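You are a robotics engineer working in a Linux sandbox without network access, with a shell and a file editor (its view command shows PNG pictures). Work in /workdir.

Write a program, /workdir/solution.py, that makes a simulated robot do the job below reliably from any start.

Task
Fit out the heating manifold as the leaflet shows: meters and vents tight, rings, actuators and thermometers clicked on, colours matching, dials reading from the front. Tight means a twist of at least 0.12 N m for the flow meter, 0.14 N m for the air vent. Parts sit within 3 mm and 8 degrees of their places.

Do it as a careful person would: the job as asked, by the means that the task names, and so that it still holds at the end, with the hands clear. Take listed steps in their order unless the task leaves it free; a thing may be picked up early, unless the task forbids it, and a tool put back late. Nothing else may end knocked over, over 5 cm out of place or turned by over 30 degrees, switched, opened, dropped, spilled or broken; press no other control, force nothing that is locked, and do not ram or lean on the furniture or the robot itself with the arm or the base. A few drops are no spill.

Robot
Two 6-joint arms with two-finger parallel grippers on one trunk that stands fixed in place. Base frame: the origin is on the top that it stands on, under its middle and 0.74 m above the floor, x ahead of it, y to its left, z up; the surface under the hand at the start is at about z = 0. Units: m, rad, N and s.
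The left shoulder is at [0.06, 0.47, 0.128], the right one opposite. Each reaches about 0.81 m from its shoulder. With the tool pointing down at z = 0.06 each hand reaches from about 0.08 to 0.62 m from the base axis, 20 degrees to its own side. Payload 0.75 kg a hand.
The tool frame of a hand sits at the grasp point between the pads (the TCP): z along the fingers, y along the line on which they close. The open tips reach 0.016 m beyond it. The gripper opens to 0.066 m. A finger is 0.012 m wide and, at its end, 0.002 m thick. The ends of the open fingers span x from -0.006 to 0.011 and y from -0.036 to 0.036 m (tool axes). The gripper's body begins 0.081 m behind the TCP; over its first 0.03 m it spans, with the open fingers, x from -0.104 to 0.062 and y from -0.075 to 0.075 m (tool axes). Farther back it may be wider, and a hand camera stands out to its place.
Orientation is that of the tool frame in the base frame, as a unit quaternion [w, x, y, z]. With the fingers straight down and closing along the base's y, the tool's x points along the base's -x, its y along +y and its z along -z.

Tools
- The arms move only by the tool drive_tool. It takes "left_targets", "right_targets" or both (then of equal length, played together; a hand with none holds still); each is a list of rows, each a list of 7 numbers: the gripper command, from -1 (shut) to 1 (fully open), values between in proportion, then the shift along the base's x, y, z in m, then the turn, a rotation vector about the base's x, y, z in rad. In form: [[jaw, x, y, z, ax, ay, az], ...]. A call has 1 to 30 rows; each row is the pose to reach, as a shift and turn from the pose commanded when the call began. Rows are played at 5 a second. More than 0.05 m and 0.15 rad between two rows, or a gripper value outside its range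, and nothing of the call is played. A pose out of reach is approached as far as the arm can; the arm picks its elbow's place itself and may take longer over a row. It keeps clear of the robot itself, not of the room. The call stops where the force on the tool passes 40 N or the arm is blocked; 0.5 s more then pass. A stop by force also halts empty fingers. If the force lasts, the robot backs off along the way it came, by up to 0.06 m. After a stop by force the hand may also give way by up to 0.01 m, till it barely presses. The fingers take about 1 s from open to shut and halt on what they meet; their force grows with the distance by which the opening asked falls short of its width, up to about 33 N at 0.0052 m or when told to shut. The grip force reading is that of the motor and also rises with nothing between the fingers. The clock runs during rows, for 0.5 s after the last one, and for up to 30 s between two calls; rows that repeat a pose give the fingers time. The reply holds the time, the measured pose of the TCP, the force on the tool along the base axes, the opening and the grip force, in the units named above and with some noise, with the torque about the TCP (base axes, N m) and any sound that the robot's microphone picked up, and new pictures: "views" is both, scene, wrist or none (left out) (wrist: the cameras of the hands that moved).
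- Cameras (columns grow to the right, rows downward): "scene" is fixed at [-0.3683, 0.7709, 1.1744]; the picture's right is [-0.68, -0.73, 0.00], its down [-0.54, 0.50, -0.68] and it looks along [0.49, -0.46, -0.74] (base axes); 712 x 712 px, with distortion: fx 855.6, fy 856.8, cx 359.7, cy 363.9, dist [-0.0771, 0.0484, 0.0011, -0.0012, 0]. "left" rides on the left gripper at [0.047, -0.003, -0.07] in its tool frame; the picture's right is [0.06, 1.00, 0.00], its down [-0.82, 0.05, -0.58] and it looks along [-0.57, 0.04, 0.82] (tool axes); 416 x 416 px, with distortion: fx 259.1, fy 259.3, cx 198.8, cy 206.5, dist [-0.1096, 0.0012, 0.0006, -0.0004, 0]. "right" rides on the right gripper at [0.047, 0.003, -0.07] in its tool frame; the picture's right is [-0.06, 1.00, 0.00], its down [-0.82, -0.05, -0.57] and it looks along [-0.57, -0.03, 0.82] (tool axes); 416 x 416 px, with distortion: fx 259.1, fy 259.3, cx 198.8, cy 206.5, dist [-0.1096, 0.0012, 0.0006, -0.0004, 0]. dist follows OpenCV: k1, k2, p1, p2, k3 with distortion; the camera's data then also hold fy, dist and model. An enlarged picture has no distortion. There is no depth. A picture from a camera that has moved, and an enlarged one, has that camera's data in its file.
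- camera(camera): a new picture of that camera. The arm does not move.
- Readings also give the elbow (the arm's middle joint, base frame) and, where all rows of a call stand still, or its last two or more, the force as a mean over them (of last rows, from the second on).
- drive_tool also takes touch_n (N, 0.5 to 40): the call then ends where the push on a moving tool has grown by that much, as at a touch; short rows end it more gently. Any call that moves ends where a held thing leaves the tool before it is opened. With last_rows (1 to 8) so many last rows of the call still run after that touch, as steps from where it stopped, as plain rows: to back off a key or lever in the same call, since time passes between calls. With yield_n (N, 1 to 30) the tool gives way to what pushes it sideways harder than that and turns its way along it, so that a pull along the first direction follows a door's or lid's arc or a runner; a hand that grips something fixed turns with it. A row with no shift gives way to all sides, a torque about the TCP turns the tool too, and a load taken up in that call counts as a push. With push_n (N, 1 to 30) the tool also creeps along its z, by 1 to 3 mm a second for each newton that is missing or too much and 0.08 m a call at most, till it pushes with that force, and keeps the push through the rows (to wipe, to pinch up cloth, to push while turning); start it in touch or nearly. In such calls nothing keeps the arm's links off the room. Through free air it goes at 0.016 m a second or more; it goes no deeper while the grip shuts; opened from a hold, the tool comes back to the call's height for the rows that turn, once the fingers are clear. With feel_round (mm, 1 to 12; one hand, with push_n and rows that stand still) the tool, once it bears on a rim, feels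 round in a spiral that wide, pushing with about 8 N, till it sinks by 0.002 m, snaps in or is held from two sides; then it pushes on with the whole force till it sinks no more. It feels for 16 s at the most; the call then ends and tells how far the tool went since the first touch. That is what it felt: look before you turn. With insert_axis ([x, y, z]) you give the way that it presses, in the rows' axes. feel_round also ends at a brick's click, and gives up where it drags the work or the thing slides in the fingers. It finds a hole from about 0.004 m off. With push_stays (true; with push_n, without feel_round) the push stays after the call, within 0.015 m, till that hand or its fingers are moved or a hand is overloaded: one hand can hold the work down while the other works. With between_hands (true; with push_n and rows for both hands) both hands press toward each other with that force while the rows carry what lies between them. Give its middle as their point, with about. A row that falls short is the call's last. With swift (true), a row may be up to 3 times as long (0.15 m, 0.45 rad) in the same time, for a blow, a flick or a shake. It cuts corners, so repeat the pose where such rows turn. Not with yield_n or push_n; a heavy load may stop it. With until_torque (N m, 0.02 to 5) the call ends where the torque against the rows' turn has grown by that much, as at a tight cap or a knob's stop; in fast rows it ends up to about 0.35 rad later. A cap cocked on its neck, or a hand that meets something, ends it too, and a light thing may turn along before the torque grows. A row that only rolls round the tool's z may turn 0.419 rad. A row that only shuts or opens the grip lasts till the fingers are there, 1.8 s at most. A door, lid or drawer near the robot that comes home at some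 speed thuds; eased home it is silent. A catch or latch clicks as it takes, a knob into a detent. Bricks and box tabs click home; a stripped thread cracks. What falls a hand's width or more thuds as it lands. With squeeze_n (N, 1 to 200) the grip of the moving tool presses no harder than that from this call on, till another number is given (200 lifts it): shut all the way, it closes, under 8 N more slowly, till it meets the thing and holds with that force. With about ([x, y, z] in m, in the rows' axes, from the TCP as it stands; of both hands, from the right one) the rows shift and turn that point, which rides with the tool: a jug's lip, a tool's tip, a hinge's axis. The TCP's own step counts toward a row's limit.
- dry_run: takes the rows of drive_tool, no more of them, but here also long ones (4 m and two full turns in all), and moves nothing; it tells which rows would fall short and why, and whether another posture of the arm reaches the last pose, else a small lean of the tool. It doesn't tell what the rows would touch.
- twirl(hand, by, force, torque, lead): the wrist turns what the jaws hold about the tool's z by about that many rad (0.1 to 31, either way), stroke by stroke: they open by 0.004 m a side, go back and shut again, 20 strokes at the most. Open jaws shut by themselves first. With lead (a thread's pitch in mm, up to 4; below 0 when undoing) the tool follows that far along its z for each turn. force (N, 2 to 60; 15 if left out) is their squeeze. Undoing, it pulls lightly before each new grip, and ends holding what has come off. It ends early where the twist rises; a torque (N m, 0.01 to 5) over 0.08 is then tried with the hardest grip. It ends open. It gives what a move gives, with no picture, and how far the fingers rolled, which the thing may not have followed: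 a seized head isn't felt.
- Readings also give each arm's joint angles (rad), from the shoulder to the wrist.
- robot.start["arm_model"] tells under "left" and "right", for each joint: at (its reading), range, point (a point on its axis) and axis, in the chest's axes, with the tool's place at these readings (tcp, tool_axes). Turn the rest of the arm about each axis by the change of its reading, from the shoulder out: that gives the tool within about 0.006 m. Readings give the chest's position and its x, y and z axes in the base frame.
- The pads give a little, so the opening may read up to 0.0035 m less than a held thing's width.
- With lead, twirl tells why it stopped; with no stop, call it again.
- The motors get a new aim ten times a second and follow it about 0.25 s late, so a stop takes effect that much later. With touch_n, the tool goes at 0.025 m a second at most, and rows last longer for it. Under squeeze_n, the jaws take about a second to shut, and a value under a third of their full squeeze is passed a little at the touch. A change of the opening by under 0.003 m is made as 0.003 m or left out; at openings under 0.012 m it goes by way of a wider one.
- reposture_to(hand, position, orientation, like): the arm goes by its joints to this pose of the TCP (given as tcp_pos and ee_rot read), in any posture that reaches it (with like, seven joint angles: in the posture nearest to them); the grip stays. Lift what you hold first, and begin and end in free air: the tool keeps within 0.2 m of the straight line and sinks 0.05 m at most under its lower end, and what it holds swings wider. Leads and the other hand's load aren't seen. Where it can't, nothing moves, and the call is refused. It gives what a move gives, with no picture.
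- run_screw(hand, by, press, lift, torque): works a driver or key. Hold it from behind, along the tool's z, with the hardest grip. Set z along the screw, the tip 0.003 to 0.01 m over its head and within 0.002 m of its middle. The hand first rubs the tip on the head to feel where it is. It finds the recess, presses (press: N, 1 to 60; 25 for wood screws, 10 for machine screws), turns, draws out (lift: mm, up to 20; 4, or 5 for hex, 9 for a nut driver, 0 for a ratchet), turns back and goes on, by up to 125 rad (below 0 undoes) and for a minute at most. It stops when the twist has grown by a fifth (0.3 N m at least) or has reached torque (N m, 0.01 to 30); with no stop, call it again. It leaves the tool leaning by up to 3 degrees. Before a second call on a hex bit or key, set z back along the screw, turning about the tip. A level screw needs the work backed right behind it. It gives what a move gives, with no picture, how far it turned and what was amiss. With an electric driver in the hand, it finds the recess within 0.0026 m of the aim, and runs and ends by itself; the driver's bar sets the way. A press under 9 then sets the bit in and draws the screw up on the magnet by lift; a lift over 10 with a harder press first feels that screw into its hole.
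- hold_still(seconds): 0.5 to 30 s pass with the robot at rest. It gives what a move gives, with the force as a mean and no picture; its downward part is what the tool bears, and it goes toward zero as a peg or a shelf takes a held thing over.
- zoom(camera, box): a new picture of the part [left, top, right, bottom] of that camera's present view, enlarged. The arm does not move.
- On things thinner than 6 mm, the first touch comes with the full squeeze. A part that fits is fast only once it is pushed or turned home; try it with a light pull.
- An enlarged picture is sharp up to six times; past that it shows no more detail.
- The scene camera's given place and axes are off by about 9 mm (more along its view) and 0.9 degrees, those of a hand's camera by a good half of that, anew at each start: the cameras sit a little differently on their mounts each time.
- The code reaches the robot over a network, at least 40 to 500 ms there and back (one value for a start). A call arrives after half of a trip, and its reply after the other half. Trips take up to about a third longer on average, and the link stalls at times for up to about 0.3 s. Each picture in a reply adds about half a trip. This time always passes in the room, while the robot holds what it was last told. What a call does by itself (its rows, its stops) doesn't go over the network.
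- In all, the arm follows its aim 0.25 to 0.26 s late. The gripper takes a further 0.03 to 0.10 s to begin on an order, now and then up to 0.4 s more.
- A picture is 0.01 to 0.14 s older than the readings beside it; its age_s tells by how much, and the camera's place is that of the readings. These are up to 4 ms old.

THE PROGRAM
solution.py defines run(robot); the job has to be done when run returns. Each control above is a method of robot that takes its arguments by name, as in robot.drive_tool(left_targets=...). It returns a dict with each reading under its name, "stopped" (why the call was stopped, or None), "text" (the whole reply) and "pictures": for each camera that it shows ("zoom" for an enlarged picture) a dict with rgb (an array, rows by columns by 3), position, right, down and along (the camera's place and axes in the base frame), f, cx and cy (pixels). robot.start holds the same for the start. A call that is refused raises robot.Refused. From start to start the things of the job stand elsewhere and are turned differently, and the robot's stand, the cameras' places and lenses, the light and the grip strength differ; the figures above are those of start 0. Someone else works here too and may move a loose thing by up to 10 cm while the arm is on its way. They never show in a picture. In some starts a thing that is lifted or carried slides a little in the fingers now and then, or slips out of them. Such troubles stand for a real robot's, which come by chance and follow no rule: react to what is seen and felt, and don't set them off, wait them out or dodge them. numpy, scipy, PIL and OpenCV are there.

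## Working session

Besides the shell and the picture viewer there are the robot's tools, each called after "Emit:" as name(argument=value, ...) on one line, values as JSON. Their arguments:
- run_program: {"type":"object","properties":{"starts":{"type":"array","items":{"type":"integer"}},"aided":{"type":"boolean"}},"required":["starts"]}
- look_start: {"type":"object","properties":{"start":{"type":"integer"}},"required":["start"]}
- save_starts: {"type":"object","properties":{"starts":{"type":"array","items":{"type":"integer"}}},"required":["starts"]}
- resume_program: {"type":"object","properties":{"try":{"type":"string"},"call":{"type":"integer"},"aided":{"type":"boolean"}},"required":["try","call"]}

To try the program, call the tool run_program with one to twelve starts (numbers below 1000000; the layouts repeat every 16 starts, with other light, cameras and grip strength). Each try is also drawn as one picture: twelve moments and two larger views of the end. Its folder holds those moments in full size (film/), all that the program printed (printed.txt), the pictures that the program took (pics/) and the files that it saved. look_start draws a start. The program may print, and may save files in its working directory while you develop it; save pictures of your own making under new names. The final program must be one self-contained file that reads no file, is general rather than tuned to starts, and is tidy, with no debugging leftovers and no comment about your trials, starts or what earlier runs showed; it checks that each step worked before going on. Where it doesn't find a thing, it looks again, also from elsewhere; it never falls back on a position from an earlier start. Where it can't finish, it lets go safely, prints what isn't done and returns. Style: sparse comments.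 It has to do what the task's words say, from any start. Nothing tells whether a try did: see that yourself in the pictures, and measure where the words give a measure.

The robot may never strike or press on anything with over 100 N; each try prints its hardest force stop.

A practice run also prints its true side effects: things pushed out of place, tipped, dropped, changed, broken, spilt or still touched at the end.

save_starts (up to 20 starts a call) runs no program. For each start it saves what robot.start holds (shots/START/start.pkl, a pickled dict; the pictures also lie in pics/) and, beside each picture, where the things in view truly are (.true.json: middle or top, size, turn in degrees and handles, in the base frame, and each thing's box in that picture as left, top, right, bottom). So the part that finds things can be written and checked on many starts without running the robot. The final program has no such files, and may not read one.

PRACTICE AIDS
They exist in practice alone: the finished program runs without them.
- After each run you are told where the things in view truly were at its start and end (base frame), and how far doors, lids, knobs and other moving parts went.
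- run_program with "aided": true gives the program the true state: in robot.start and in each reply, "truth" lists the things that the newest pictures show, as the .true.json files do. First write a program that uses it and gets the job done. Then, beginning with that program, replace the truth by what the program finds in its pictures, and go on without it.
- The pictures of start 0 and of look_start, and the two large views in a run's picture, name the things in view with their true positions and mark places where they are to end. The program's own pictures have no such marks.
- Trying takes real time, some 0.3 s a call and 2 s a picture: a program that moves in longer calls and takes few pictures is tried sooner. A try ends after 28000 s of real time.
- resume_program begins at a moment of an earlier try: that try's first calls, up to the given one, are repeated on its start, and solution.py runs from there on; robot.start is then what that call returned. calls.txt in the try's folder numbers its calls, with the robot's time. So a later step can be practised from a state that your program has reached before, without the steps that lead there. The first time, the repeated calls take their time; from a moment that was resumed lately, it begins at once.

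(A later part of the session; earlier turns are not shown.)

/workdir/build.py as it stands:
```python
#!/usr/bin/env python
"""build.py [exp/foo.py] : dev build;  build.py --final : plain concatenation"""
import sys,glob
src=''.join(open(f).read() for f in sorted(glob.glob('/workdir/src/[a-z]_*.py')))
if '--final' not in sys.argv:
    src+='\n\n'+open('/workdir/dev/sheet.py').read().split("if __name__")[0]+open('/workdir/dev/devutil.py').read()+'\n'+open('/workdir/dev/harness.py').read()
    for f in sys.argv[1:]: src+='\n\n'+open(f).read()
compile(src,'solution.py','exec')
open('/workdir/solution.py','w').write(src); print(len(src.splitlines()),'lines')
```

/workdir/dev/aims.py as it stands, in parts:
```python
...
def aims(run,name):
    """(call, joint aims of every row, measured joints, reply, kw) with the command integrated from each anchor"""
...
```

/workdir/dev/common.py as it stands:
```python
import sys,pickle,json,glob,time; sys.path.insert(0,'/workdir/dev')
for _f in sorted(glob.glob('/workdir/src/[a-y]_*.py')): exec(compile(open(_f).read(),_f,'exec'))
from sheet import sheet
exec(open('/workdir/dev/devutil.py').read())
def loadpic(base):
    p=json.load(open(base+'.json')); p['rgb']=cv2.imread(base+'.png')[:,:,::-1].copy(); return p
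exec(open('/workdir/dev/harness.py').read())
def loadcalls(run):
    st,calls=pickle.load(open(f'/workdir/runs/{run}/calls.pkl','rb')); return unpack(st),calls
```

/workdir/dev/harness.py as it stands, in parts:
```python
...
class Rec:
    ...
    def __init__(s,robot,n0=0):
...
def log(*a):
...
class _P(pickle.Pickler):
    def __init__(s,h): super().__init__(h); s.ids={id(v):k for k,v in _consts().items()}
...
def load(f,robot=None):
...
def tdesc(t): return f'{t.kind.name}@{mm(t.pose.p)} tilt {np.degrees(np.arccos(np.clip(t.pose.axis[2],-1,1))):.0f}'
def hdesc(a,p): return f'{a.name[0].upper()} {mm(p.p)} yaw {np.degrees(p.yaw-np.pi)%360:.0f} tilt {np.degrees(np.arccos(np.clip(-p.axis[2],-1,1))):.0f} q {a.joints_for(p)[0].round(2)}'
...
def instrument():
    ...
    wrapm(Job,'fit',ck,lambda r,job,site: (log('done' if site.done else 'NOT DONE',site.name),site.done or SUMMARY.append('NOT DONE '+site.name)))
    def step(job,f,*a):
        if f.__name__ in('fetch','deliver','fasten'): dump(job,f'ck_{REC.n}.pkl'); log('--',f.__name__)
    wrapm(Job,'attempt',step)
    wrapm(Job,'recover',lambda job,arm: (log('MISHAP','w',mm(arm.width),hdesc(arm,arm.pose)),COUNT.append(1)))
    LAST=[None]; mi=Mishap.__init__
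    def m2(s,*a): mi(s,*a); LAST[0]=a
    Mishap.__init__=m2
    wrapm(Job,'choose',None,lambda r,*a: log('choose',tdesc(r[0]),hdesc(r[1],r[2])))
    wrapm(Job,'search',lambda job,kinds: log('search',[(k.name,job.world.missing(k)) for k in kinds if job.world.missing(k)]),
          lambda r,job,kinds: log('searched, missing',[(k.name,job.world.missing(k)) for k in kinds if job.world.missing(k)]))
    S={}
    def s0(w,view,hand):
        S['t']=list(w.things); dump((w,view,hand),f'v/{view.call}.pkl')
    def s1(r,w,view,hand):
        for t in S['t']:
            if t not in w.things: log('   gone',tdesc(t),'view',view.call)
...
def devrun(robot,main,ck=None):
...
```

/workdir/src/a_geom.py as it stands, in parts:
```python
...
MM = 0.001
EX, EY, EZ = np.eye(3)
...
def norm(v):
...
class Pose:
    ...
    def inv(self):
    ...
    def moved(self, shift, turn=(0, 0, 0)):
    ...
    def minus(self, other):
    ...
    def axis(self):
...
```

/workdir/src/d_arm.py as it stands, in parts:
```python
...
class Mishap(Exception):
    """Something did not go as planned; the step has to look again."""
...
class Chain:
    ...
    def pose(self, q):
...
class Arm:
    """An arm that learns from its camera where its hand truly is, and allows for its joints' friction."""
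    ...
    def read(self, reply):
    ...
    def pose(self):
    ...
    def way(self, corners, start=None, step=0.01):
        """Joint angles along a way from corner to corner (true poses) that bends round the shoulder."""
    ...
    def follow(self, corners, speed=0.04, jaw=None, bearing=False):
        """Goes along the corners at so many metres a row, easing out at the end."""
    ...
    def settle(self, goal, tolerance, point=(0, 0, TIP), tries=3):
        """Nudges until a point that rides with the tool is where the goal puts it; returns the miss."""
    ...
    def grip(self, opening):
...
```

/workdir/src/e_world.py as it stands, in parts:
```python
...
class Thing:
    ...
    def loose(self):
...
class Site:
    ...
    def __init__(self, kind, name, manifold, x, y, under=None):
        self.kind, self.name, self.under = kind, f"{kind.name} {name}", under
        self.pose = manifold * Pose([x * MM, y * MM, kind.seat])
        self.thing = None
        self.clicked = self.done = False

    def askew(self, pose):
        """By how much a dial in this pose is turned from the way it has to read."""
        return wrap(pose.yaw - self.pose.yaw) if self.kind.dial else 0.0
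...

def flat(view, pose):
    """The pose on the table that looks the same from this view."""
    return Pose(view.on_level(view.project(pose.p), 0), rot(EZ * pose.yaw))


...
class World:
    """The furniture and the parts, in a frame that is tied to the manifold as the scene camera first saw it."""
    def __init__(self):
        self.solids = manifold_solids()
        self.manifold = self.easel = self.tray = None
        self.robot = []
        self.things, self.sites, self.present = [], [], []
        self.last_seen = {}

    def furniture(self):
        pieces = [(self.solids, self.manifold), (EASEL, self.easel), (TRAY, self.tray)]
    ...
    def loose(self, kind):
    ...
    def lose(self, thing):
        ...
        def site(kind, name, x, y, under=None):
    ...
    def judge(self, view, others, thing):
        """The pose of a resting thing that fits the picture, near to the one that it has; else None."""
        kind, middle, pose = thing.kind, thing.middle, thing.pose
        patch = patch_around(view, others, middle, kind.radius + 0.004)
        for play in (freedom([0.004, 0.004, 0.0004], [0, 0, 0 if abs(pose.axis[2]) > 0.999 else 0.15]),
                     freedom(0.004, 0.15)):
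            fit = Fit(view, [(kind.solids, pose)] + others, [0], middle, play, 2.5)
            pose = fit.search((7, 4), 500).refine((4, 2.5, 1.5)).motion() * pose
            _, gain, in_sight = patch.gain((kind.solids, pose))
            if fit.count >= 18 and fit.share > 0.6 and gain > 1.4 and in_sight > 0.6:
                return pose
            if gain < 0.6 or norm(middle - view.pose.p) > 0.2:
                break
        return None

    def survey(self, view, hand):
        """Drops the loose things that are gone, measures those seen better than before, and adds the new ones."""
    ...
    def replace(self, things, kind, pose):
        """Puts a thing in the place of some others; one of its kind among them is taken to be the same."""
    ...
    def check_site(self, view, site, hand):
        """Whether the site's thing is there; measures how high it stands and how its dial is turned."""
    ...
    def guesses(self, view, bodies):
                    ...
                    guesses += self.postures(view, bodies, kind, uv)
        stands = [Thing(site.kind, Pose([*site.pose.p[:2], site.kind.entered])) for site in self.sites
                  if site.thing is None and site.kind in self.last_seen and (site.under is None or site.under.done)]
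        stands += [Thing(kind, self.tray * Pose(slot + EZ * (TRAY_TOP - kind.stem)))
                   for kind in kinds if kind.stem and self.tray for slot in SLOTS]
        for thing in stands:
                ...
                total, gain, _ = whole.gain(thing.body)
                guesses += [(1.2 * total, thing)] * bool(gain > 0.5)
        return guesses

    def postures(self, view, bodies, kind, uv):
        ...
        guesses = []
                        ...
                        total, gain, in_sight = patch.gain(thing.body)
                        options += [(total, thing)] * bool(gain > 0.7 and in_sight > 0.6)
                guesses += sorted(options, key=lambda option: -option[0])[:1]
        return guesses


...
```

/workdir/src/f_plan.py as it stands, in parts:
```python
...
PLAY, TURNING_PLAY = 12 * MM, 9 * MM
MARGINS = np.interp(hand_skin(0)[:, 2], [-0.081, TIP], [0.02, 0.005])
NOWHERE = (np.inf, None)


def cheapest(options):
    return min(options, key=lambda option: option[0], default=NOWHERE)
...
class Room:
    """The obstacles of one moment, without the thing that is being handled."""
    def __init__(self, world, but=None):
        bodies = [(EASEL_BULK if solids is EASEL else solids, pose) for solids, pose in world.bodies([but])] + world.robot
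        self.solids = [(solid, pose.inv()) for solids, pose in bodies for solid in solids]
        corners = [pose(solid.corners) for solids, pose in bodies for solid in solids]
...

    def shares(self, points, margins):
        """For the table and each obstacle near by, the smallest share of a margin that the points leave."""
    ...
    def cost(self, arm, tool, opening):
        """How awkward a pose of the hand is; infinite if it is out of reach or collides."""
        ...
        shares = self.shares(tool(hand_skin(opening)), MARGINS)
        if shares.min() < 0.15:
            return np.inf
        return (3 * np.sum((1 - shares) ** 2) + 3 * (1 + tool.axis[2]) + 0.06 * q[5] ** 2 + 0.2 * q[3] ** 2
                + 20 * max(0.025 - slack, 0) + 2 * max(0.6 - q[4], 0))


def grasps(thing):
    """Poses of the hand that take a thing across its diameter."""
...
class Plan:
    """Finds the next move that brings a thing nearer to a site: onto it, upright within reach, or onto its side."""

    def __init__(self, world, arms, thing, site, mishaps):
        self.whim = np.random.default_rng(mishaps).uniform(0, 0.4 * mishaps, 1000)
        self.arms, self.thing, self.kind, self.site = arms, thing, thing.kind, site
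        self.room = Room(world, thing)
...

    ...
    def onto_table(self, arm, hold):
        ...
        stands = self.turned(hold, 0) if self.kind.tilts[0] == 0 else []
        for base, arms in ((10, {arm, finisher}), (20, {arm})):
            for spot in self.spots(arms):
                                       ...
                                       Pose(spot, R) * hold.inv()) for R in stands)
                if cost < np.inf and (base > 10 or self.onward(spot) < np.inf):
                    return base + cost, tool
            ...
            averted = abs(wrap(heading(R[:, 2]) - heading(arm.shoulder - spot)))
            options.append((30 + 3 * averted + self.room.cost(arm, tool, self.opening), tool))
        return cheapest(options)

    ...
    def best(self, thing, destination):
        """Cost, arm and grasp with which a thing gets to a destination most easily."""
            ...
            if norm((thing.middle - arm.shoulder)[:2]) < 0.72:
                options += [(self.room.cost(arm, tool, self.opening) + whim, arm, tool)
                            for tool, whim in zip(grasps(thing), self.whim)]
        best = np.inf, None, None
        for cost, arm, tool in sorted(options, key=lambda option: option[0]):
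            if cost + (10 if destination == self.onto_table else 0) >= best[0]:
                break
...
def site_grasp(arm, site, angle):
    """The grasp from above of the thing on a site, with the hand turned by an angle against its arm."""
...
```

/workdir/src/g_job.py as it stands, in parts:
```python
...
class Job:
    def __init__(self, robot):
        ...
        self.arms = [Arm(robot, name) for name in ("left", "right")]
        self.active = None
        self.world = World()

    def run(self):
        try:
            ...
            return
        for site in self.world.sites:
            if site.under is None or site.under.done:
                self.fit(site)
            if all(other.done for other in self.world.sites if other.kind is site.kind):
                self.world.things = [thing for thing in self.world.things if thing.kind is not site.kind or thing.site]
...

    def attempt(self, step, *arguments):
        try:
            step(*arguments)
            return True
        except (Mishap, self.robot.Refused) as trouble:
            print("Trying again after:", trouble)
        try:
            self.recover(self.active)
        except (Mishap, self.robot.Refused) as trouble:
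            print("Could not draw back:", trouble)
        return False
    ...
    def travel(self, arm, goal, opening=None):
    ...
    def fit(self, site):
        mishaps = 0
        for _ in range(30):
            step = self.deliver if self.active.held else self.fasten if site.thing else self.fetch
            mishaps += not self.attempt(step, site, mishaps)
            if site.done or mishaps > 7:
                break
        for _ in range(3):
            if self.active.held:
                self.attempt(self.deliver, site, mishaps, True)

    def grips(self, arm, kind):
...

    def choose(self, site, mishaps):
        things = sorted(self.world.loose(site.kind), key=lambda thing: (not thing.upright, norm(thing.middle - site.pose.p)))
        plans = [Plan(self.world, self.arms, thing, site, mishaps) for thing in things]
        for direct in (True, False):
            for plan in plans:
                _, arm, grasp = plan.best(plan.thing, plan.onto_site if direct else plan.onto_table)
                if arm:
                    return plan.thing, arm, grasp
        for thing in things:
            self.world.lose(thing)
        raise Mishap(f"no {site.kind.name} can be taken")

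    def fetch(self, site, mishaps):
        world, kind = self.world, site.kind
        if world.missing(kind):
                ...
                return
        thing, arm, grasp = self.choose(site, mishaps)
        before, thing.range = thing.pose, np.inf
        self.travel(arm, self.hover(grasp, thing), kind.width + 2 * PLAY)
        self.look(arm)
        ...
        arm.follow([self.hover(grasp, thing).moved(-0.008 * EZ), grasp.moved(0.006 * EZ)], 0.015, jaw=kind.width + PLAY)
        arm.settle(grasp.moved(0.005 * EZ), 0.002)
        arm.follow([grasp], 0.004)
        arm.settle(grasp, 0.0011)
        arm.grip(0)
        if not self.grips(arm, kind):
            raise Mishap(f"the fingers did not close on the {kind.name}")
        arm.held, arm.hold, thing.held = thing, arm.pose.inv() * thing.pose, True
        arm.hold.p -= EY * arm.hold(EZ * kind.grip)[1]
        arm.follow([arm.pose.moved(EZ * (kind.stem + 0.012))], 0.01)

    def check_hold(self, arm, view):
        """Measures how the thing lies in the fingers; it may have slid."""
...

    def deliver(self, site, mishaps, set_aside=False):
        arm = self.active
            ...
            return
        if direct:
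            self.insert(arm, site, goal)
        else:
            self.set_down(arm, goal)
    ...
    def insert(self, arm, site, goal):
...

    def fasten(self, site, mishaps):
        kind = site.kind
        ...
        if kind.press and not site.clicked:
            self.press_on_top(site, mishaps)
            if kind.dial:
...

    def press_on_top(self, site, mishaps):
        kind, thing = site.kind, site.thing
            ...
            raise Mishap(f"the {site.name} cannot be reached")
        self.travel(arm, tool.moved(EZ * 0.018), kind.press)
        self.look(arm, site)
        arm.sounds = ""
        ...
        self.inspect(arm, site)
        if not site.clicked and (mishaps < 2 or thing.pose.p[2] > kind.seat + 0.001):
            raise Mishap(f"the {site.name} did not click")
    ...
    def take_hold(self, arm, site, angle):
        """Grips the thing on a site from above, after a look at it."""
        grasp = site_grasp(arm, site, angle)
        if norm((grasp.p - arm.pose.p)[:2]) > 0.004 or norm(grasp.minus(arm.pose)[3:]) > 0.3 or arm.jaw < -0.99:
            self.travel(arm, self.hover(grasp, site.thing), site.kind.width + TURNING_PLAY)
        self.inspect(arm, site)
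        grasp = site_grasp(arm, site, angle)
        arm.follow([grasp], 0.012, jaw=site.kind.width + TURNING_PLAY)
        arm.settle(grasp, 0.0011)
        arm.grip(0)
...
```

View /workdir/v/a.png

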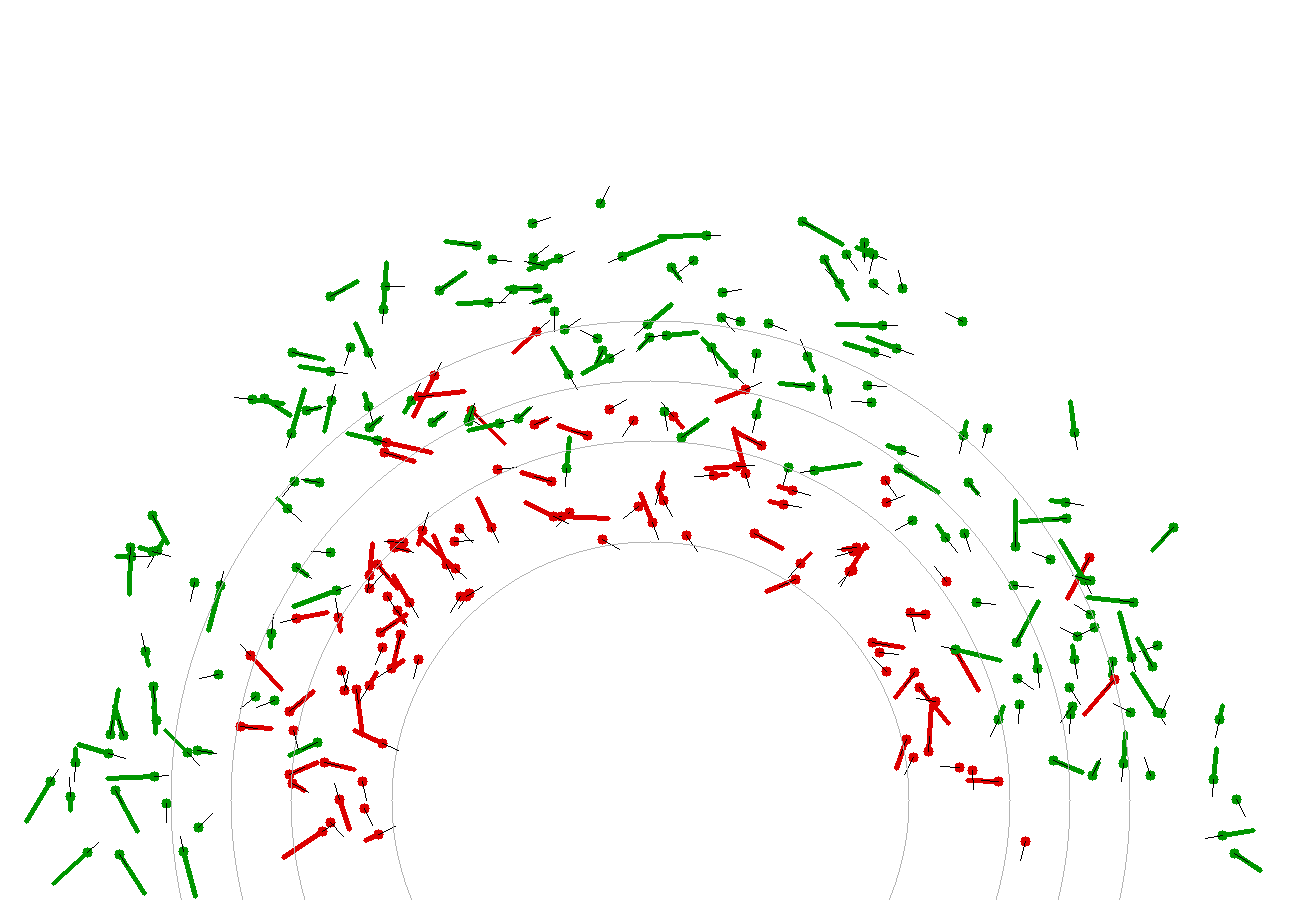

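```bash
cd /workdir; grep -E -B4 -A3 "left the tool" runs/02[3-7]*/log.txt | grep -v -E "sight|settle" | cut -c1-190 | head -70
```

```text
runs/027_start10/log.txt-[981 1277s]    shut 40.9
runs/027_start10/log.txt-[982 1278s] -- deliver
runs/027_start10/log.txt:[983 1280s] STOPPED: stopped in row 6 (right hand): the held thing left the tool; the commanded pose is now the measured one
runs/027_start10/log.txt:[983 1280s] PRINT Trying again after: stopped in row 6 (right hand): the held thing left the tool; the commanded pose is now the measured one
runs/027_start10/log.txt-[983 1280s] MISHAP w 0.0 R [ 404.3 -150.5  194.1] yaw 32 tilt 0 q [0.6  0.43 1.08 0.09 1.64 0.11]
runs/027_start10/log.txt-[984 1282s]    bear 0 miss [-0.5 -0.7  3.3] F [ 1.4  0.9 -4.1] origin z 153.8
runs/027_start10/log.txt-[984 1282s]    lose green actuator@[ 401.4 -152.6  153.8] tilt 0
--
runs/027_start13/log.txt-[1004 1249s]    shut 40.3
runs/027_start13/log.txt-[1005 1250s] -- deliver
runs/027_start13/log.txt:[1006 1253s] STOPPED: stopped in row 4 (right hand): the held thing left the tool; the commanded pose is now the measured one
runs/027_start13/log.txt:[1006 1253s] PRINT Trying again after: stopped in row 4 (right hand): the held thing left the tool; the commanded pose is now the measured one
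runs/027_start13/log.txt-[1006 1253s] MISHAP w 0.0 R [ 180.5 -268.3  123.7] yaw 63 tilt 0 q [ 1.06 -0.31  2.26 -0.07  1.16  0.04]
runs/027_start13/log.txt-[1007 1254s]    bear 0 miss [-0.1 -1.   1.1] F [ 0.7  0.4 -3.9] origin z 80.0
runs/027_start13/log.txt-[1007 1254s]    lose yellow actuator@[ 179.4 -271.2   80. ] tilt 0
--
runs/027_start14/log.txt-[1114 1603s]    shut 30.4
runs/027_start14/log.txt-[1114 1603s] PRINT Trying again after: the fingers did not close on the yellow actuator
runs/027_start14/log.txt-[1114 1603s] MISHAP w 30.4 R [ 161.6 -371.2   50.5] yaw 324 tilt 26 q [ 0.35 -0.27  2.59  0.41  1.11  0.72]
runs/027_start14/log.txt:[1115 1605s] STOPPED: stopped in row 2 (right hand): the held thing left the tool; the commanded pose is now the measured one
runs/027_start14/log.txt-[1115 1605s]    bear 0 miss [3.9 6.9 7.6] F [-1.6 -0.9  4.5] 
runs/027_start14/log.txt-[1117 1608s] -- fetch
runs/027_start14/log.txt-[1117 1608s] choose yellow actuator@[ 124.9 -347.5   21.3] tilt 90 R [ 159.6 -373.    28.2] yaw 324 tilt 26 q [ 0.35 -0.21  2.63  0.43  1.01  0.67]
```

```bash
cd /workdir; cp -r src old/src_027; python - <<'EOF'
import re
def sub(f,a,b,n=1):
    s=open('src/'+f).read(); assert s.count(a)>=1,(f,a); assert n==0 or s.count(a)==n,(f,a,s.count(a)); open('src/'+f,'w').write(s.replace(a,b))
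sub('e_world.py','''            if fit.count >= 18 and fit.share > 0.6 and gain > 1.4 and in_sight > 0.6:
                return pose
            if gain < 0.6 or norm''','''            if in_sight > 0.6 and borne_out(fit, gain):
                return pose
            if gain < -0.3 or norm''')
sub('e_world.py','''def flat(view, pose):''','''def borne_out(fit, gain):
    """Whether edges and colours together show a thing; the clearer its edges, the less its colours count."""
    if fit.count >= 60:
        return gain > np.interp(fit.share, [0.42, 0.5, 0.6, 0.7], [3, 2, 1.4, -0.3])
    return fit.count >= 18 and fit.share > 0.6 and gain > 1.4


def flat(view, pose):''')
sub('e_world.py','bool(gain > 0.5)','bool(gain > 0)')
sub('e_world.py','bool(gain > 0.7 and in_sight > 0.6)','bool(gain > 0.4 and in_sight > 0.6)')
sub('e_world.py','''        self.last_seen = {}
''','''        self.last_seen = {}
        self.shunned = []
''')
sub('e_world.py','''        self.clicked = self.done = False

    def askew''','''        self.clicked = self.done = False
        self.mishaps = 0

    def askew''')
sub('f_plan.py','''        self.solids = [(solid, pose.inv())''','''        self.shunned = world.shunned
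        self.solids = [(solid, pose.inv())''')
sub('f_plan.py','''        if shares.min() < 0.15:
            return np.inf
        return (3 * np.sum((1 - shares) ** 2) + 3 * (1 + tool.axis[2]) + 0.06 * q[5] ** 2 + 0.2 * q[3] ** 2
                + 20 * max(0.025 - slack, 0) + 2 * max(0.6 - q[4], 0))
''','''        cramp = np.max(BASE_DISTANCES - np.linalg.norm(tool(HAND_POINTS) - arm.shoulder * (1, 1, 0), axis=1))
        if shares.min() < 0.15 or cramp > 0.035:
            return np.inf
        failures = sum(np.exp(-norm(tool.minus(other) / np.repeat([0.04, 0.6], 3)) ** 2) for other in self.shunned)
        return (3 * np.sum((1 - shares) ** 2) + 3 * (1 + tool.axis[2]) + 0.06 * q[5] ** 2 + 0.2 * q[3] ** 2
                + 20 * max(0.025 - slack, 0) + 2 * max(0.6 - q[4], 0) + 150 * max(cramp, 0) + 3 * failures)
''')
sub('f_plan.py','''NOWHERE = (np.inf, None)
''','''# The robot may refuse to bring these points of a hand nearer to the foot of its arm.
HAND_POINTS, BASE_DISTANCES = np.array([(-3, 0, -17), (-12, 0, -107)]) * MM, np.array([175, 209]) * MM
NOWHERE = (np.inf, None)
''')
sub('f_plan.py','''    def __init__(self, world, arms, thing, site, mishaps):
        self.whim = np.random.default_rng(mishaps).uniform(0, 0.4 * mishaps, 1000)
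''','''    def __init__(self, world, arms, thing, site):
''')
sub('f_plan.py','''                options += [(self.room.cost(arm, tool, self.opening) + whim, arm, tool)
                            for tool, whim in zip(grasps(thing), self.whim)]''','''                options += [(self.room.cost(arm, tool, self.opening), arm, tool) for tool in grasps(thing)]''')
g='g_job.py'
sub(g,'''        for site in self.world.sites:
            if site.under is None or site.under.done:
                self.fit(site)
''','''        for site in self.world.sites * 2:
            if not site.done and (site.under is None or site.under.done):
                self.fit(site)
''')
sub(g,'''        self.active = None
        self.world = World()
''','''        self.active = None
        self.world = World()
        self.trying = []
''')
sub(g,'''    def attempt(self, step, *arguments):
        try:
            step(*arguments)
            return True
        except (Mishap, self.robot.Refused) as trouble:
            print("Trying again after:", trouble)
''','''    def attempt(self, step, *arguments):
        """Whether a step went well; if not, the hand draws back and the pose that it was trying is shunned."""
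        self.trying = []
        try:
            step(*arguments)
            return True
        except (Mishap, self.robot.Refused) as trouble:
            print("Trying again after:", trouble)
        self.world.shunned += self.trying
''')
sub(g,'''        mishaps = 0
        for _ in range(30):
            step = self.deliver if self.active.held else self.fasten if site.thing else self.fetch
            mishaps += not self.attempt(step, site, mishaps)
            if site.done or mishaps > 7:
                break
        for _ in range(3):
            if self.active.held:
                self.attempt(self.deliver, site, mishaps, True)
''','''        site.mishaps, self.world.shunned = 0, []
        for _ in range(40):
            step = self.deliver if self.active.held else self.fasten if site.thing else self.fetch
            site.mishaps += not self.attempt(step, site)
            if site.done or site.mishaps > 11:
                break
        for _ in range(3):
            if self.active.held:
                self.attempt(self.deliver, site, True)
''')
sub(g,'''    def choose(self, site, mishaps):
        things = sorted(self.world.loose(site.kind), key=lambda thing: (not thing.upright, norm(thing.middle - site.pose.p)))
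        plans = [Plan(self.world, self.arms, thing, site, mishaps) for thing in things]
        for direct in (True, False):
            for plan in plans:
                _, arm, grasp = plan.best(plan.thing, plan.onto_site if direct else plan.onto_table)
                if arm:
                    return plan.thing, arm, grasp
        for thing in things:
            self.world.lose(thing)
        raise Mishap(f"no {site.kind.name} can be taken")

    def fetch(self, site, mishaps):
''','''    def choose(self, site):
        """The thing to take next for a site, with the arm and its grasp."""
        things = self.world.loose(site.kind)
        things.sort(key=lambda thing: (not thing.upright, norm(thing.middle - site.pose.p)))
        plans, options = [Plan(self.world, self.arms, thing, site) for thing in things], []
        for direct, plan in itertools.product((True, False), plans):
            options.append((*plan.best(plan.thing, plan.onto_site if direct else plan.onto_table), plan.thing))
            if cheapest(options)[0] < (DETOUR if direct else 2 * DETOUR):
                break
        if cheapest(options)[0] == np.inf:
            for thing in things:
                self.world.lose(thing)
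            site.mishaps += 3
            raise Mishap(f"no {site.kind.name} can be taken")
        return cheapest(options)[1:]

    def fetch(self, site):
''')
sub(g,'''        thing, arm, grasp = self.choose(site, mishaps)
        before, thing.range = thing.pose, np.inf
''','''        arm, grasp, thing = self.choose(site)
        before, thing.range, self.trying = thing.pose, np.inf, [grasp]
''')
sub(g,'''        arm.settle(grasp.moved(0.005 * EZ), 0.002)
        arm.follow([grasp], 0.004)
        arm.settle(grasp, 0.0011)
        arm.grip(0)
        if not self.grips(arm, kind):
            raise Mishap(f"the fingers did not close on the {kind.name}")
        arm.held, arm.hold, thing.held = thing, arm.pose.inv() * thing.pose, True
''','''        arm.settle(grasp.moved(0.005 * EZ), 0.002)
        self.close_on(arm, kind, grasp, 0.004)
        arm.held, arm.hold, thing.held, self.trying = thing, arm.pose.inv() * thing.pose, True, []
''')
sub(g,'''    def check_hold(self, arm, view):''','''    def close_on(self, arm, kind, grasp, speed, opening=None):
        arm.follow([grasp], speed, opening)
        if arm.settle(grasp, 0.0011) > 0.003:
            raise Mishap(f"the hand did not get to the {kind.name}")
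        arm.grip(0)
        if not self.grips(arm, kind):
            raise Mishap(f"the fingers did not close on the {kind.name}")

    def check_hold(self, arm, view):''')
sub(g,'''        grasp = site_grasp(arm, site, angle)
        arm.follow([grasp], 0.012, jaw=site.kind.width + TURNING_PLAY)
        arm.settle(grasp, 0.0011)
        arm.grip(0)
        if not self.grips(arm, site.kind):
            raise Mishap(f"the fingers did not close on the {site.name}")
''','''        self.close_on(arm, site.kind, site_grasp(arm, site, angle), 0.012, site.kind.width + TURNING_PLAY)
''')
sub(g,'def deliver(self, site, mishaps, set_aside=False)','def deliver(self, site, set_aside=False)')
sub(g,'Plan(self.world, self.arms, thing, site, mishaps)','Plan(self.world, self.arms, thing, site)')
sub(g,'''            return
        if direct:
            self.insert''','''            return
        self.trying = [tool]
        if direct:
            self.insert''')
sub(g,'def fasten(self, site, mishaps)','def fasten(self, site)')
sub(g,'self.press_on_top(site, mishaps)','self.press_on_top(site)')
sub(g,'def press_on_top(self, site, mishaps)','def press_on_top(self, site)')
sub(g,'''        self.travel(arm, tool.moved(EZ * 0.018), kind.press)
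''','''        self.trying = [tool]
        self.travel(arm, tool.moved(EZ * 0.018), kind.press)
''')
sub(g,'(mishaps < 2 or','(site.mishaps < 2 or')
sub('f_plan.py','''NOWHERE = (np.inf, None)
''','''NOWHERE = (np.inf, None)
# The cost of setting a thing down on the way.
DETOUR = 10
''')
sub('f_plan.py','for base, arms in ((10, {arm, finisher}), (20, {arm})):','for base, arms in ((DETOUR, {arm, finisher}), (2 * DETOUR, {arm})):')
sub('f_plan.py','(base > 10 or','(base > DETOUR or')
sub('f_plan.py','(30 + 3 * averted','(3 * DETOUR + 3 * averted')
sub('f_plan.py','cost + (10 if destination == self.onto_table else 0) >= best[0]','cost + DETOUR * (destination == self.onto_table) >= best[0]')
EOF
grep -h "settle" runs/027_*/log.txt | awk '{print $4, $6}' | awk '$2==1.1{print $1}' | sort -n | awk '{a[NR]=$1} END{print NR, a[int(NR*.5)], a[int(NR*.9)], a[int(NR*.99)], a[NR-8],a[NR-7],a[NR-6],a[NR-5],a[NR-4], a[NR]}'; sed -i "s/log('choose',tdesc(r\[0\]),hdesc(r\[1\],r\[2\]))/log('choose',tdesc(r[2]),hdesc(r[0],r[1]))/" dev/harness.py; grep -n "'choose'" dev/harness.py; cat dev/j2.py
```

```text
537 0.8 1.1 2.3 2.1 2.1 2.3 2.4 2.7 11.9
98:    wrapm(Job,'choose',None,lambda r,*a: log('choose',tdesc(r[2]),hdesc(r[0],r[1])))
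"""j2.py part: metrics of each cached candidate"""
exec(open('/workdir/dev/j1.py').read().split("if __name__")[0])
K={k.name:k for k in KINDS}; part=int(sys.argv[1]); out=[]; last=None; TR={}
for d,c,kn,(p,R),near,ok,oth,tray in pickle.load(open(f'/tmp/cands{part}.pkl','rb')):
    d=glob.glob('/workdir/runs/*'+d.split('/')[-1])[0]
    if (d,c)!=last: w,view,hand=load(f'{d}/v/{c}.pkl'); last=d,c
    if d not in TR: TR[d]=truths(d)
    if tray: w.tray=Pose(*tray)
    others=w.furniture()+[(K[k].solids,Pose(q,Q)) for k,q,Q in oth if k]+hand
    kind=K[kn]; pose=Pose(p,R); middle=pose(EZ*kind.height/2)
    patch=patch_around(view,others,middle,kind.radius+0.004); stages=[]
    for play in (freedom([0.004,0.004,0.0004],[0,0,0 if abs(pose.axis[2])>0.999 else 0.15]),freedom(0.004,0.15)):
        fit=Fit(view,[(kind.solids,pose)]+others,[0],middle,play,2.5)
        pose=fit.search((7,4),500).refine((4,2.5,1.5)).motion()*pose
        total,gain,sight=patch.gain((kind.solids,pose)); tilt=np.degrees(np.arccos(np.clip(pose.axis[2],-1,1)))
        near=min([norm(pose.p-q) for k,q,t,n in TR[d] if k==kn and abs(t-tilt)<25 and c<=n],default=9)
        stages.append((fit.count,fit.share,gain,sight,near,tilt,norm(middle-view.pose.p),*pose.p))
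        if fit.count>=18 and fit.share>0.6 and gain>1.4 and sight>0.6 or gain<0.2 or norm(middle-view.pose.p)>0.2: break
    out.append((d.split('/')[-1],c,kn,stages,pose.p,pose.R))
pickle.dump(out,open(f'/tmp/metrics{part}.pkl','wb'))
```

```bash
cd /workdir; sed -i 's/if arm.settle(grasp, 0.0011) > 0.003:/if arm.settle(grasp, 0.0011) > 0.0035:/' src/g_job.py; cat > exp/drop.py <<'EOF'
def drops(job):
    rng=np.random.default_rng(int(job.arms[0].reading.p[0]*1e6)); S={'due':False}
    fit,travel,play=Job.fit,Job.travel,Arm.play
    def fit2(self,site): S['due']=not site.mishaps and rng.random()<0.5; return fit(self,site)
    def travel2(self,arm,goal,opening=None):
        S['cut']=bool(arm.held and S['due'])
        try: return travel(self,arm,goal,opening)
        finally: S['cut']=False
    def play2(self,aims,jaw=None,bearing=False):
        if not (S.get('cut') and self.held): return play(self,aims,jaw,bearing)
        S['cut']=S['due']=False
        k=max(2,int(len(aims)*rng.uniform(0,1)**1.5*0.9)); play(self,aims[:k])
        log('DROP',tdesc(Thing(self.held.kind,self.pose*self.hold)),k,len(aims))
        self.grip(self.width+0.012); self.grip(0); raise Mishap('test drop')
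    Job.fit,Job.travel,Arm.play=fit2,travel2,play2
    job.run()
def run(robot): devrun(robot,drops)
EOF
python build.py exp/drop.py; export OMP_NUM_THREADS=1 OPENBLAS_NUM_THREADS=1; cat > dev/k1.py <<'EOF'
import sys; sys.path.insert(0,'/workdir/dev')
from common import *
for r,c in (('027_start7',617),('027_start10',544)):
    w,view,hand,i=load(f'runs/{r}/v/{c}s.pkl'); w.shunned=[]
    print(r,c,w.check_site(view,w.sites[i],hand),w.sites[i].name,w.sites[i].thing.pose.p)
for r,c in (('027_start14',1051),):
    w,view,hand=load(f'runs/{r}/v/{c}.pkl'); t=time.time(); w.survey(view,hand); print([tdesc(x) for x in w.present],time.time()-t)
for r,c in (('027_start9',954),('027_start14',1048)):
    job=load(f'runs/{r}/ck_{c}.pkl'); job.world.shunned=[]
    site=next(s for s in job.world.sites if not s.done); site.mishaps=0
    for k in range(8):
        t=time.time(); a,g,th=job.choose(site); print(tdesc(th),hdesc(a,g),round(Room(job.world,th).cost(a,g,th.kind.width+PLAY),1),round(time.time()-t,1)); job.world.shunned.append(g)
EOF
python dev/k1.py; grep -n -i "vent" runs/027_start2/log.txt | head -20
```

```text
2220 lines
027_start7 617 True air vent on the supply bar [ 0.36  -0.147  0.064]
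027_start10 544 True air vent on the supply bar [ 0.314 -0.087  0.065]
['yellow actuator@[ 124.8 -346.9   21.1] tilt 90'] 0.1643233299255371
lock collar@[208.2 444.4  -0.7] tilt 0 L [212.8 444.4  18.8] yaw 0 tilt 11 q [ 0.07 -0.24  2.64 -0.04  0.96  0.05] 4.1 0.1
lock collar@[208.2 444.4  -0.7] tilt 0 L [212.2 442.1  18.8] yaw 330 tilt 11 q [ 0.2  -0.26  2.65 -0.14  0.95 -0.29] 5.6 0.1
lock collar@[208.2 444.4  -0.7] tilt 0 L [212.2 446.7  18.8] yaw 30 tilt 11 q [-0.05 -0.26  2.66  0.05  0.94  0.38] 6.4 0.1
lock collar@[208.2 444.4  -0.7] tilt 0 L [212.2 442.1  18.8] yaw 330 tilt 11 q [ 0.2  -0.26  2.65 -0.14  0.95 -0.29] 8.8 0.1
lock collar@[208.2 444.4  -0.7] tilt 0 L [212.2 446.7  18.8] yaw 30 tilt 11 q [-0.05 -0.26  2.66  0.05  0.94  0.38] 9.5 0.1
lock collar@[208.2 444.4  -0.7] tilt 0 L [212.2 442.1  18.8] yaw 330 tilt 11 q [ 0.2  -0.26  2.65 -0.14  0.95 -0.29] 11.9 0.4
lock collar@[208.2 444.4  -0.7] tilt 0 L [212.2 446.7  18.8] yaw 30 tilt 11 q [-0.05 -0.26  2.66  0.05  0.94  0.38] 12.6 0.4
lock collar@[208.2 444.4  -0.7] tilt 0 L [210.7 444.4  18.8] yaw 0 tilt 0 q [ 0.09 -0.42  2.77 -0.06  0.81  0.07] 14.7 0.4
yellow actuator@[ 124.8 -346.9   21.2] tilt 90 R [ 158.  -371.8   29.3] yaw 143 tilt 50 q [ 0.12  0.1   2.53  0.57  1.26 -2.79] 2.4 2.1
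yellow actuator@[ 124.8 -346.9   21.2] tilt 90 R [ 159.2 -372.7   28. ] yaw 323 tilt 26 q [ 0.35 -0.21  2.63  0.43  1.01  0.68] 1.2 1.9
yellow actuator@[ 124.8 -346.9   21.2] tilt 90 R [ 158.  -371.8   29.3] yaw 143 tilt 50 q [ 0.12  0.1   2.53  0.57  1.26 -2.79] 5.4 2.4
yellow actuator@[ 124.8 -346.9   21.2] tilt 90 R [ 159.2 -372.7   28. ] yaw 323 tilt 26 q [ 0.35 -0.21  2.63  0.43  1.01  0.68] 4.2 2.0
yellow actuator@[ 124.8 -346.9   21.2] tilt 90 R [ 158.  -371.8   29.3] yaw 143 tilt 50 q [ 0.12  0.1   2.53  0.57  1.26 -2.79] 8.4 2.5
yellow actuator@[ 124.8 -346.9   21.2] tilt 90 R [ 159.2 -372.7   28. ] yaw 323 tilt 26 q [ 0.35 -0.21  2.63  0.43  1.01  0.68] 7.2 2.1
yellow actuator@[ 124.8 -346.9   21.2] tilt 90 R [ 156.6 -370.7   29.9] yaw 143 tilt 40 q [ 0.2  -0.04  2.58  0.54  1.16 -2.68] 10.4 2.6
yellow actuator@[ 124.8 -346.9   21.2] tilt 90 R [ 159.2 -372.7   28. ] yaw 323 tilt 26 q [ 0.35 -0.21  2.63  0.43  1.01  0.68] 10.2 2.3
27:[44 74s] search [('flow meter', 3), ('air vent', 2), ('lock collar', 2), ('adapter ring', 1), ('yellow actuator', 1), ('orange actuator', 1), ('purple actuator', 1)]
34:[55 106s]    found air vent@[356.1 483.2  18. ] tilt 0 view 55 range 0.30
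35:[55 106s]    found air vent@[355.6 429.5  18. ] tilt 0 view 55 range 0.28
217:[550 700s] ===== air vent on the supply bar real 747
219:[550 700s] choose air vent@[355.4 429.2  18.3] tilt 0 L [357.2 427.5  64.8] yaw 315 tilt 0 q [ 0.2  -0.02  2.18 -0.03  0.99 -0.64]
221:[553 706s]    lose air vent@[355.4 429.2  18.3] tilt 0
222:[553 706s] PRINT Trying again after: the air vent is not where it was seen
226:[556 710s] search [('air vent', 1)]
227:[562 717s]    found air vent@[353.9 430.7  18. ] tilt 0 view 562 range 0.21
229:[562 717s] choose air vent@[353.9 430.7  18. ] tilt 0 L [355.7 428.9  64.5] yaw 315 tilt 0 q [ 0.2  -0.03  2.18 -0.03  0.99 -0.65]
231:[565 722s]    lose air vent@[353.9 430.7  18. ] tilt 0
232:[565 722s] PRINT Trying again after: the air vent is not where it was seen
236:[568 728s] search [('air vent', 1)]
237:[574 734s]    found air vent@[353.7 430.7  18. ] tilt 0 view 574 range 0.21
239:[574 734s] choose air vent@[353.7 430.7  18. ] tilt 0 L [353.7 433.2  64.5] yaw 90 tilt 0 q [ 0.19 -0.03  2.19 -0.03  0.98  1.69]
251:[596 768s] choose air vent@[140.4  40.7   0.2] tilt 0 R [139.1  42.9  46.7] yaw 120 tilt 0 q [ 1.43  0.62  1.26 -0.03  1.27 -0.66]
288:[713 901s] done air vent on the supply bar
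289:[713 901s] ===== air vent on the return bar real 963
291:[713 901s] choose air vent@[353.5 483.8  18.8] tilt 0 L [356.  483.8  65.3] yaw 0 tilt 0 q [ 0.02 -0.04  2.2  -0.03  0.98 -0.05]
293:[717 910s]    lose air vent@[353.5 483.8  18.8] tilt 0
```

```bash
cd /workdir; python - <<'EOF'
def sub(f,a,b,n=1):
    s=open('src/'+f).read(); assert s.count(a)==n,(f,a,s.count(a)); open('src/'+f,'w').write(s.replace(a,b))
sub('f_plan.py','''        failures = sum(np.exp(-norm(tool.minus(other) / np.repeat([0.04, 0.6], 3)) ** 2) for other in self.shunned)
''','''        apart = np.array([norm(tool.minus(other) / np.repeat([0.04, 0.6], 3)) for other in self.shunned])
        failures = np.sum(2 * np.exp(-apart ** 2) + 4 * (apart < 0.25))
''')
sub('f_plan.py','+ 3 * failures)','+ failures)')
EOF
export OMP_NUM_THREADS=1 OPENBLAS_NUM_THREADS=1; python dev/k1.py | tail -16; python - <<'EOF'
import sys; sys.path.insert(0,'/workdir/dev')
from common import *
for c in (553,565,717):
    w,view,hand=load(f'runs/027_start2/v/{c}.pkl'); w.survey(view,hand); print([tdesc(x) for x in w.present])
EOF
python build.py exp/drop.py
```

```text
lock collar@[208.2 444.4  -0.7] tilt 0 L [212.8 444.4  18.8] yaw 0 tilt 11 q [ 0.07 -0.24  2.64 -0.04  0.96  0.05] 4.1 0.1
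lock collar@[208.2 444.4  -0.7] tilt 0 L [212.2 442.1  18.8] yaw 330 tilt 11 q [ 0.2  -0.26  2.65 -0.14  0.95 -0.29] 5.1 0.1
lock collar@[208.2 444.4  -0.7] tilt 0 L [212.2 446.7  18.8] yaw 30 tilt 11 q [-0.05 -0.26  2.66  0.05  0.94  0.38] 5.8 0.1
lock collar@[208.2 444.4  -0.7] tilt 0 L [210.6 443.8  18.8] yaw 345 tilt 0 q [ 0.09 -0.42  2.77 -0.06  0.81 -0.19] 7.8 0.2
lock collar@[208.2 444.4  -0.7] tilt 0 L [212.7 445.6  18.8] yaw 15 tilt 11 q [ 0.01 -0.25  2.65  0.    0.95  0.21] 8.6 0.1
lock collar@[208.2 444.4  -0.7] tilt 0 L [212.7 443.2  18.8] yaw 345 tilt 11 q [ 0.14 -0.25  2.65 -0.09  0.96 -0.12] 10.5 0.4
lock collar@[208.2 444.4  -0.7] tilt 0 L [210.6 445.1  18.8] yaw 15 tilt 0 q [ 0.09 -0.42  2.77 -0.06  0.81  0.33] 11.9 0.4
lock collar@[208.2 444.4  -0.7] tilt 0 L [210.7 444.4  18.8] yaw 0 tilt 0 q [ 0.09 -0.42  2.77 -0.06  0.81  0.07] 14.2 0.4
yellow actuator@[ 124.8 -346.9   21.2] tilt 90 R [ 158.  -371.8   29.3] yaw 143 tilt 50 q [ 0.12  0.1   2.53  0.57  1.26 -2.79] 2.4 2.1
yellow actuator@[ 124.8 -346.9   21.2] tilt 90 R [ 159.2 -372.7   28. ] yaw 323 tilt 26 q [ 0.35 -0.21  2.63  0.43  1.01  0.68] 1.2 2.0
yellow actuator@[ 124.8 -346.9   21.2] tilt 90 R [ 156.6 -370.7   29.9] yaw 143 tilt 40 q [ 0.2  -0.04  2.58  0.54  1.16 -2.68] 3.9 2.0
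yellow actuator@[ 124.8 -346.9   21.2] tilt 90 R [ 159.2 -372.7   28. ] yaw 323 tilt 26 q [ 0.35 -0.21  2.63  0.43  1.01  0.68] 7.2 2.1
yellow actuator@[ 124.8 -346.9   21.2] tilt 90 R [ 158.  -371.8   29.3] yaw 143 tilt 50 q [ 0.12  0.1   2.53  0.57  1.26 -2.79] 10.3 2.6
yellow actuator@[ 124.8 -346.9   21.2] tilt 90 R [ 161.  -374.    26.6] yaw 323 tilt 40 q [ 0.18 -0.02  2.57  0.53  1.15  0.45] 4.9 2.3
yellow actuator@[ 124.8 -346.9   21.2] tilt 90 R [ 156.6 -370.7   29.9] yaw 143 tilt 40 q [ 0.2  -0.04  2.58  0.54  1.16 -2.68] 11.8 2.4
yellow actuator@[ 124.8 -346.9   21.2] tilt 90 R [ 159.2 -372.7   28. ] yaw 323 tilt 26 q [ 0.35 -0.21  2.63  0.43  1.01  0.68] 14.9 2.5
['air vent@[353.7 430.9  18.6] tilt 0', 'lock collar@[263.3 387.   -0.6] tilt 0']
['air vent@[353.6 483.8  18.5] tilt 0', 'air vent@[353.4 431.   18.2] tilt 0']
['air vent@[352.9 484.   19.2] tilt 0']
2221 lines
```

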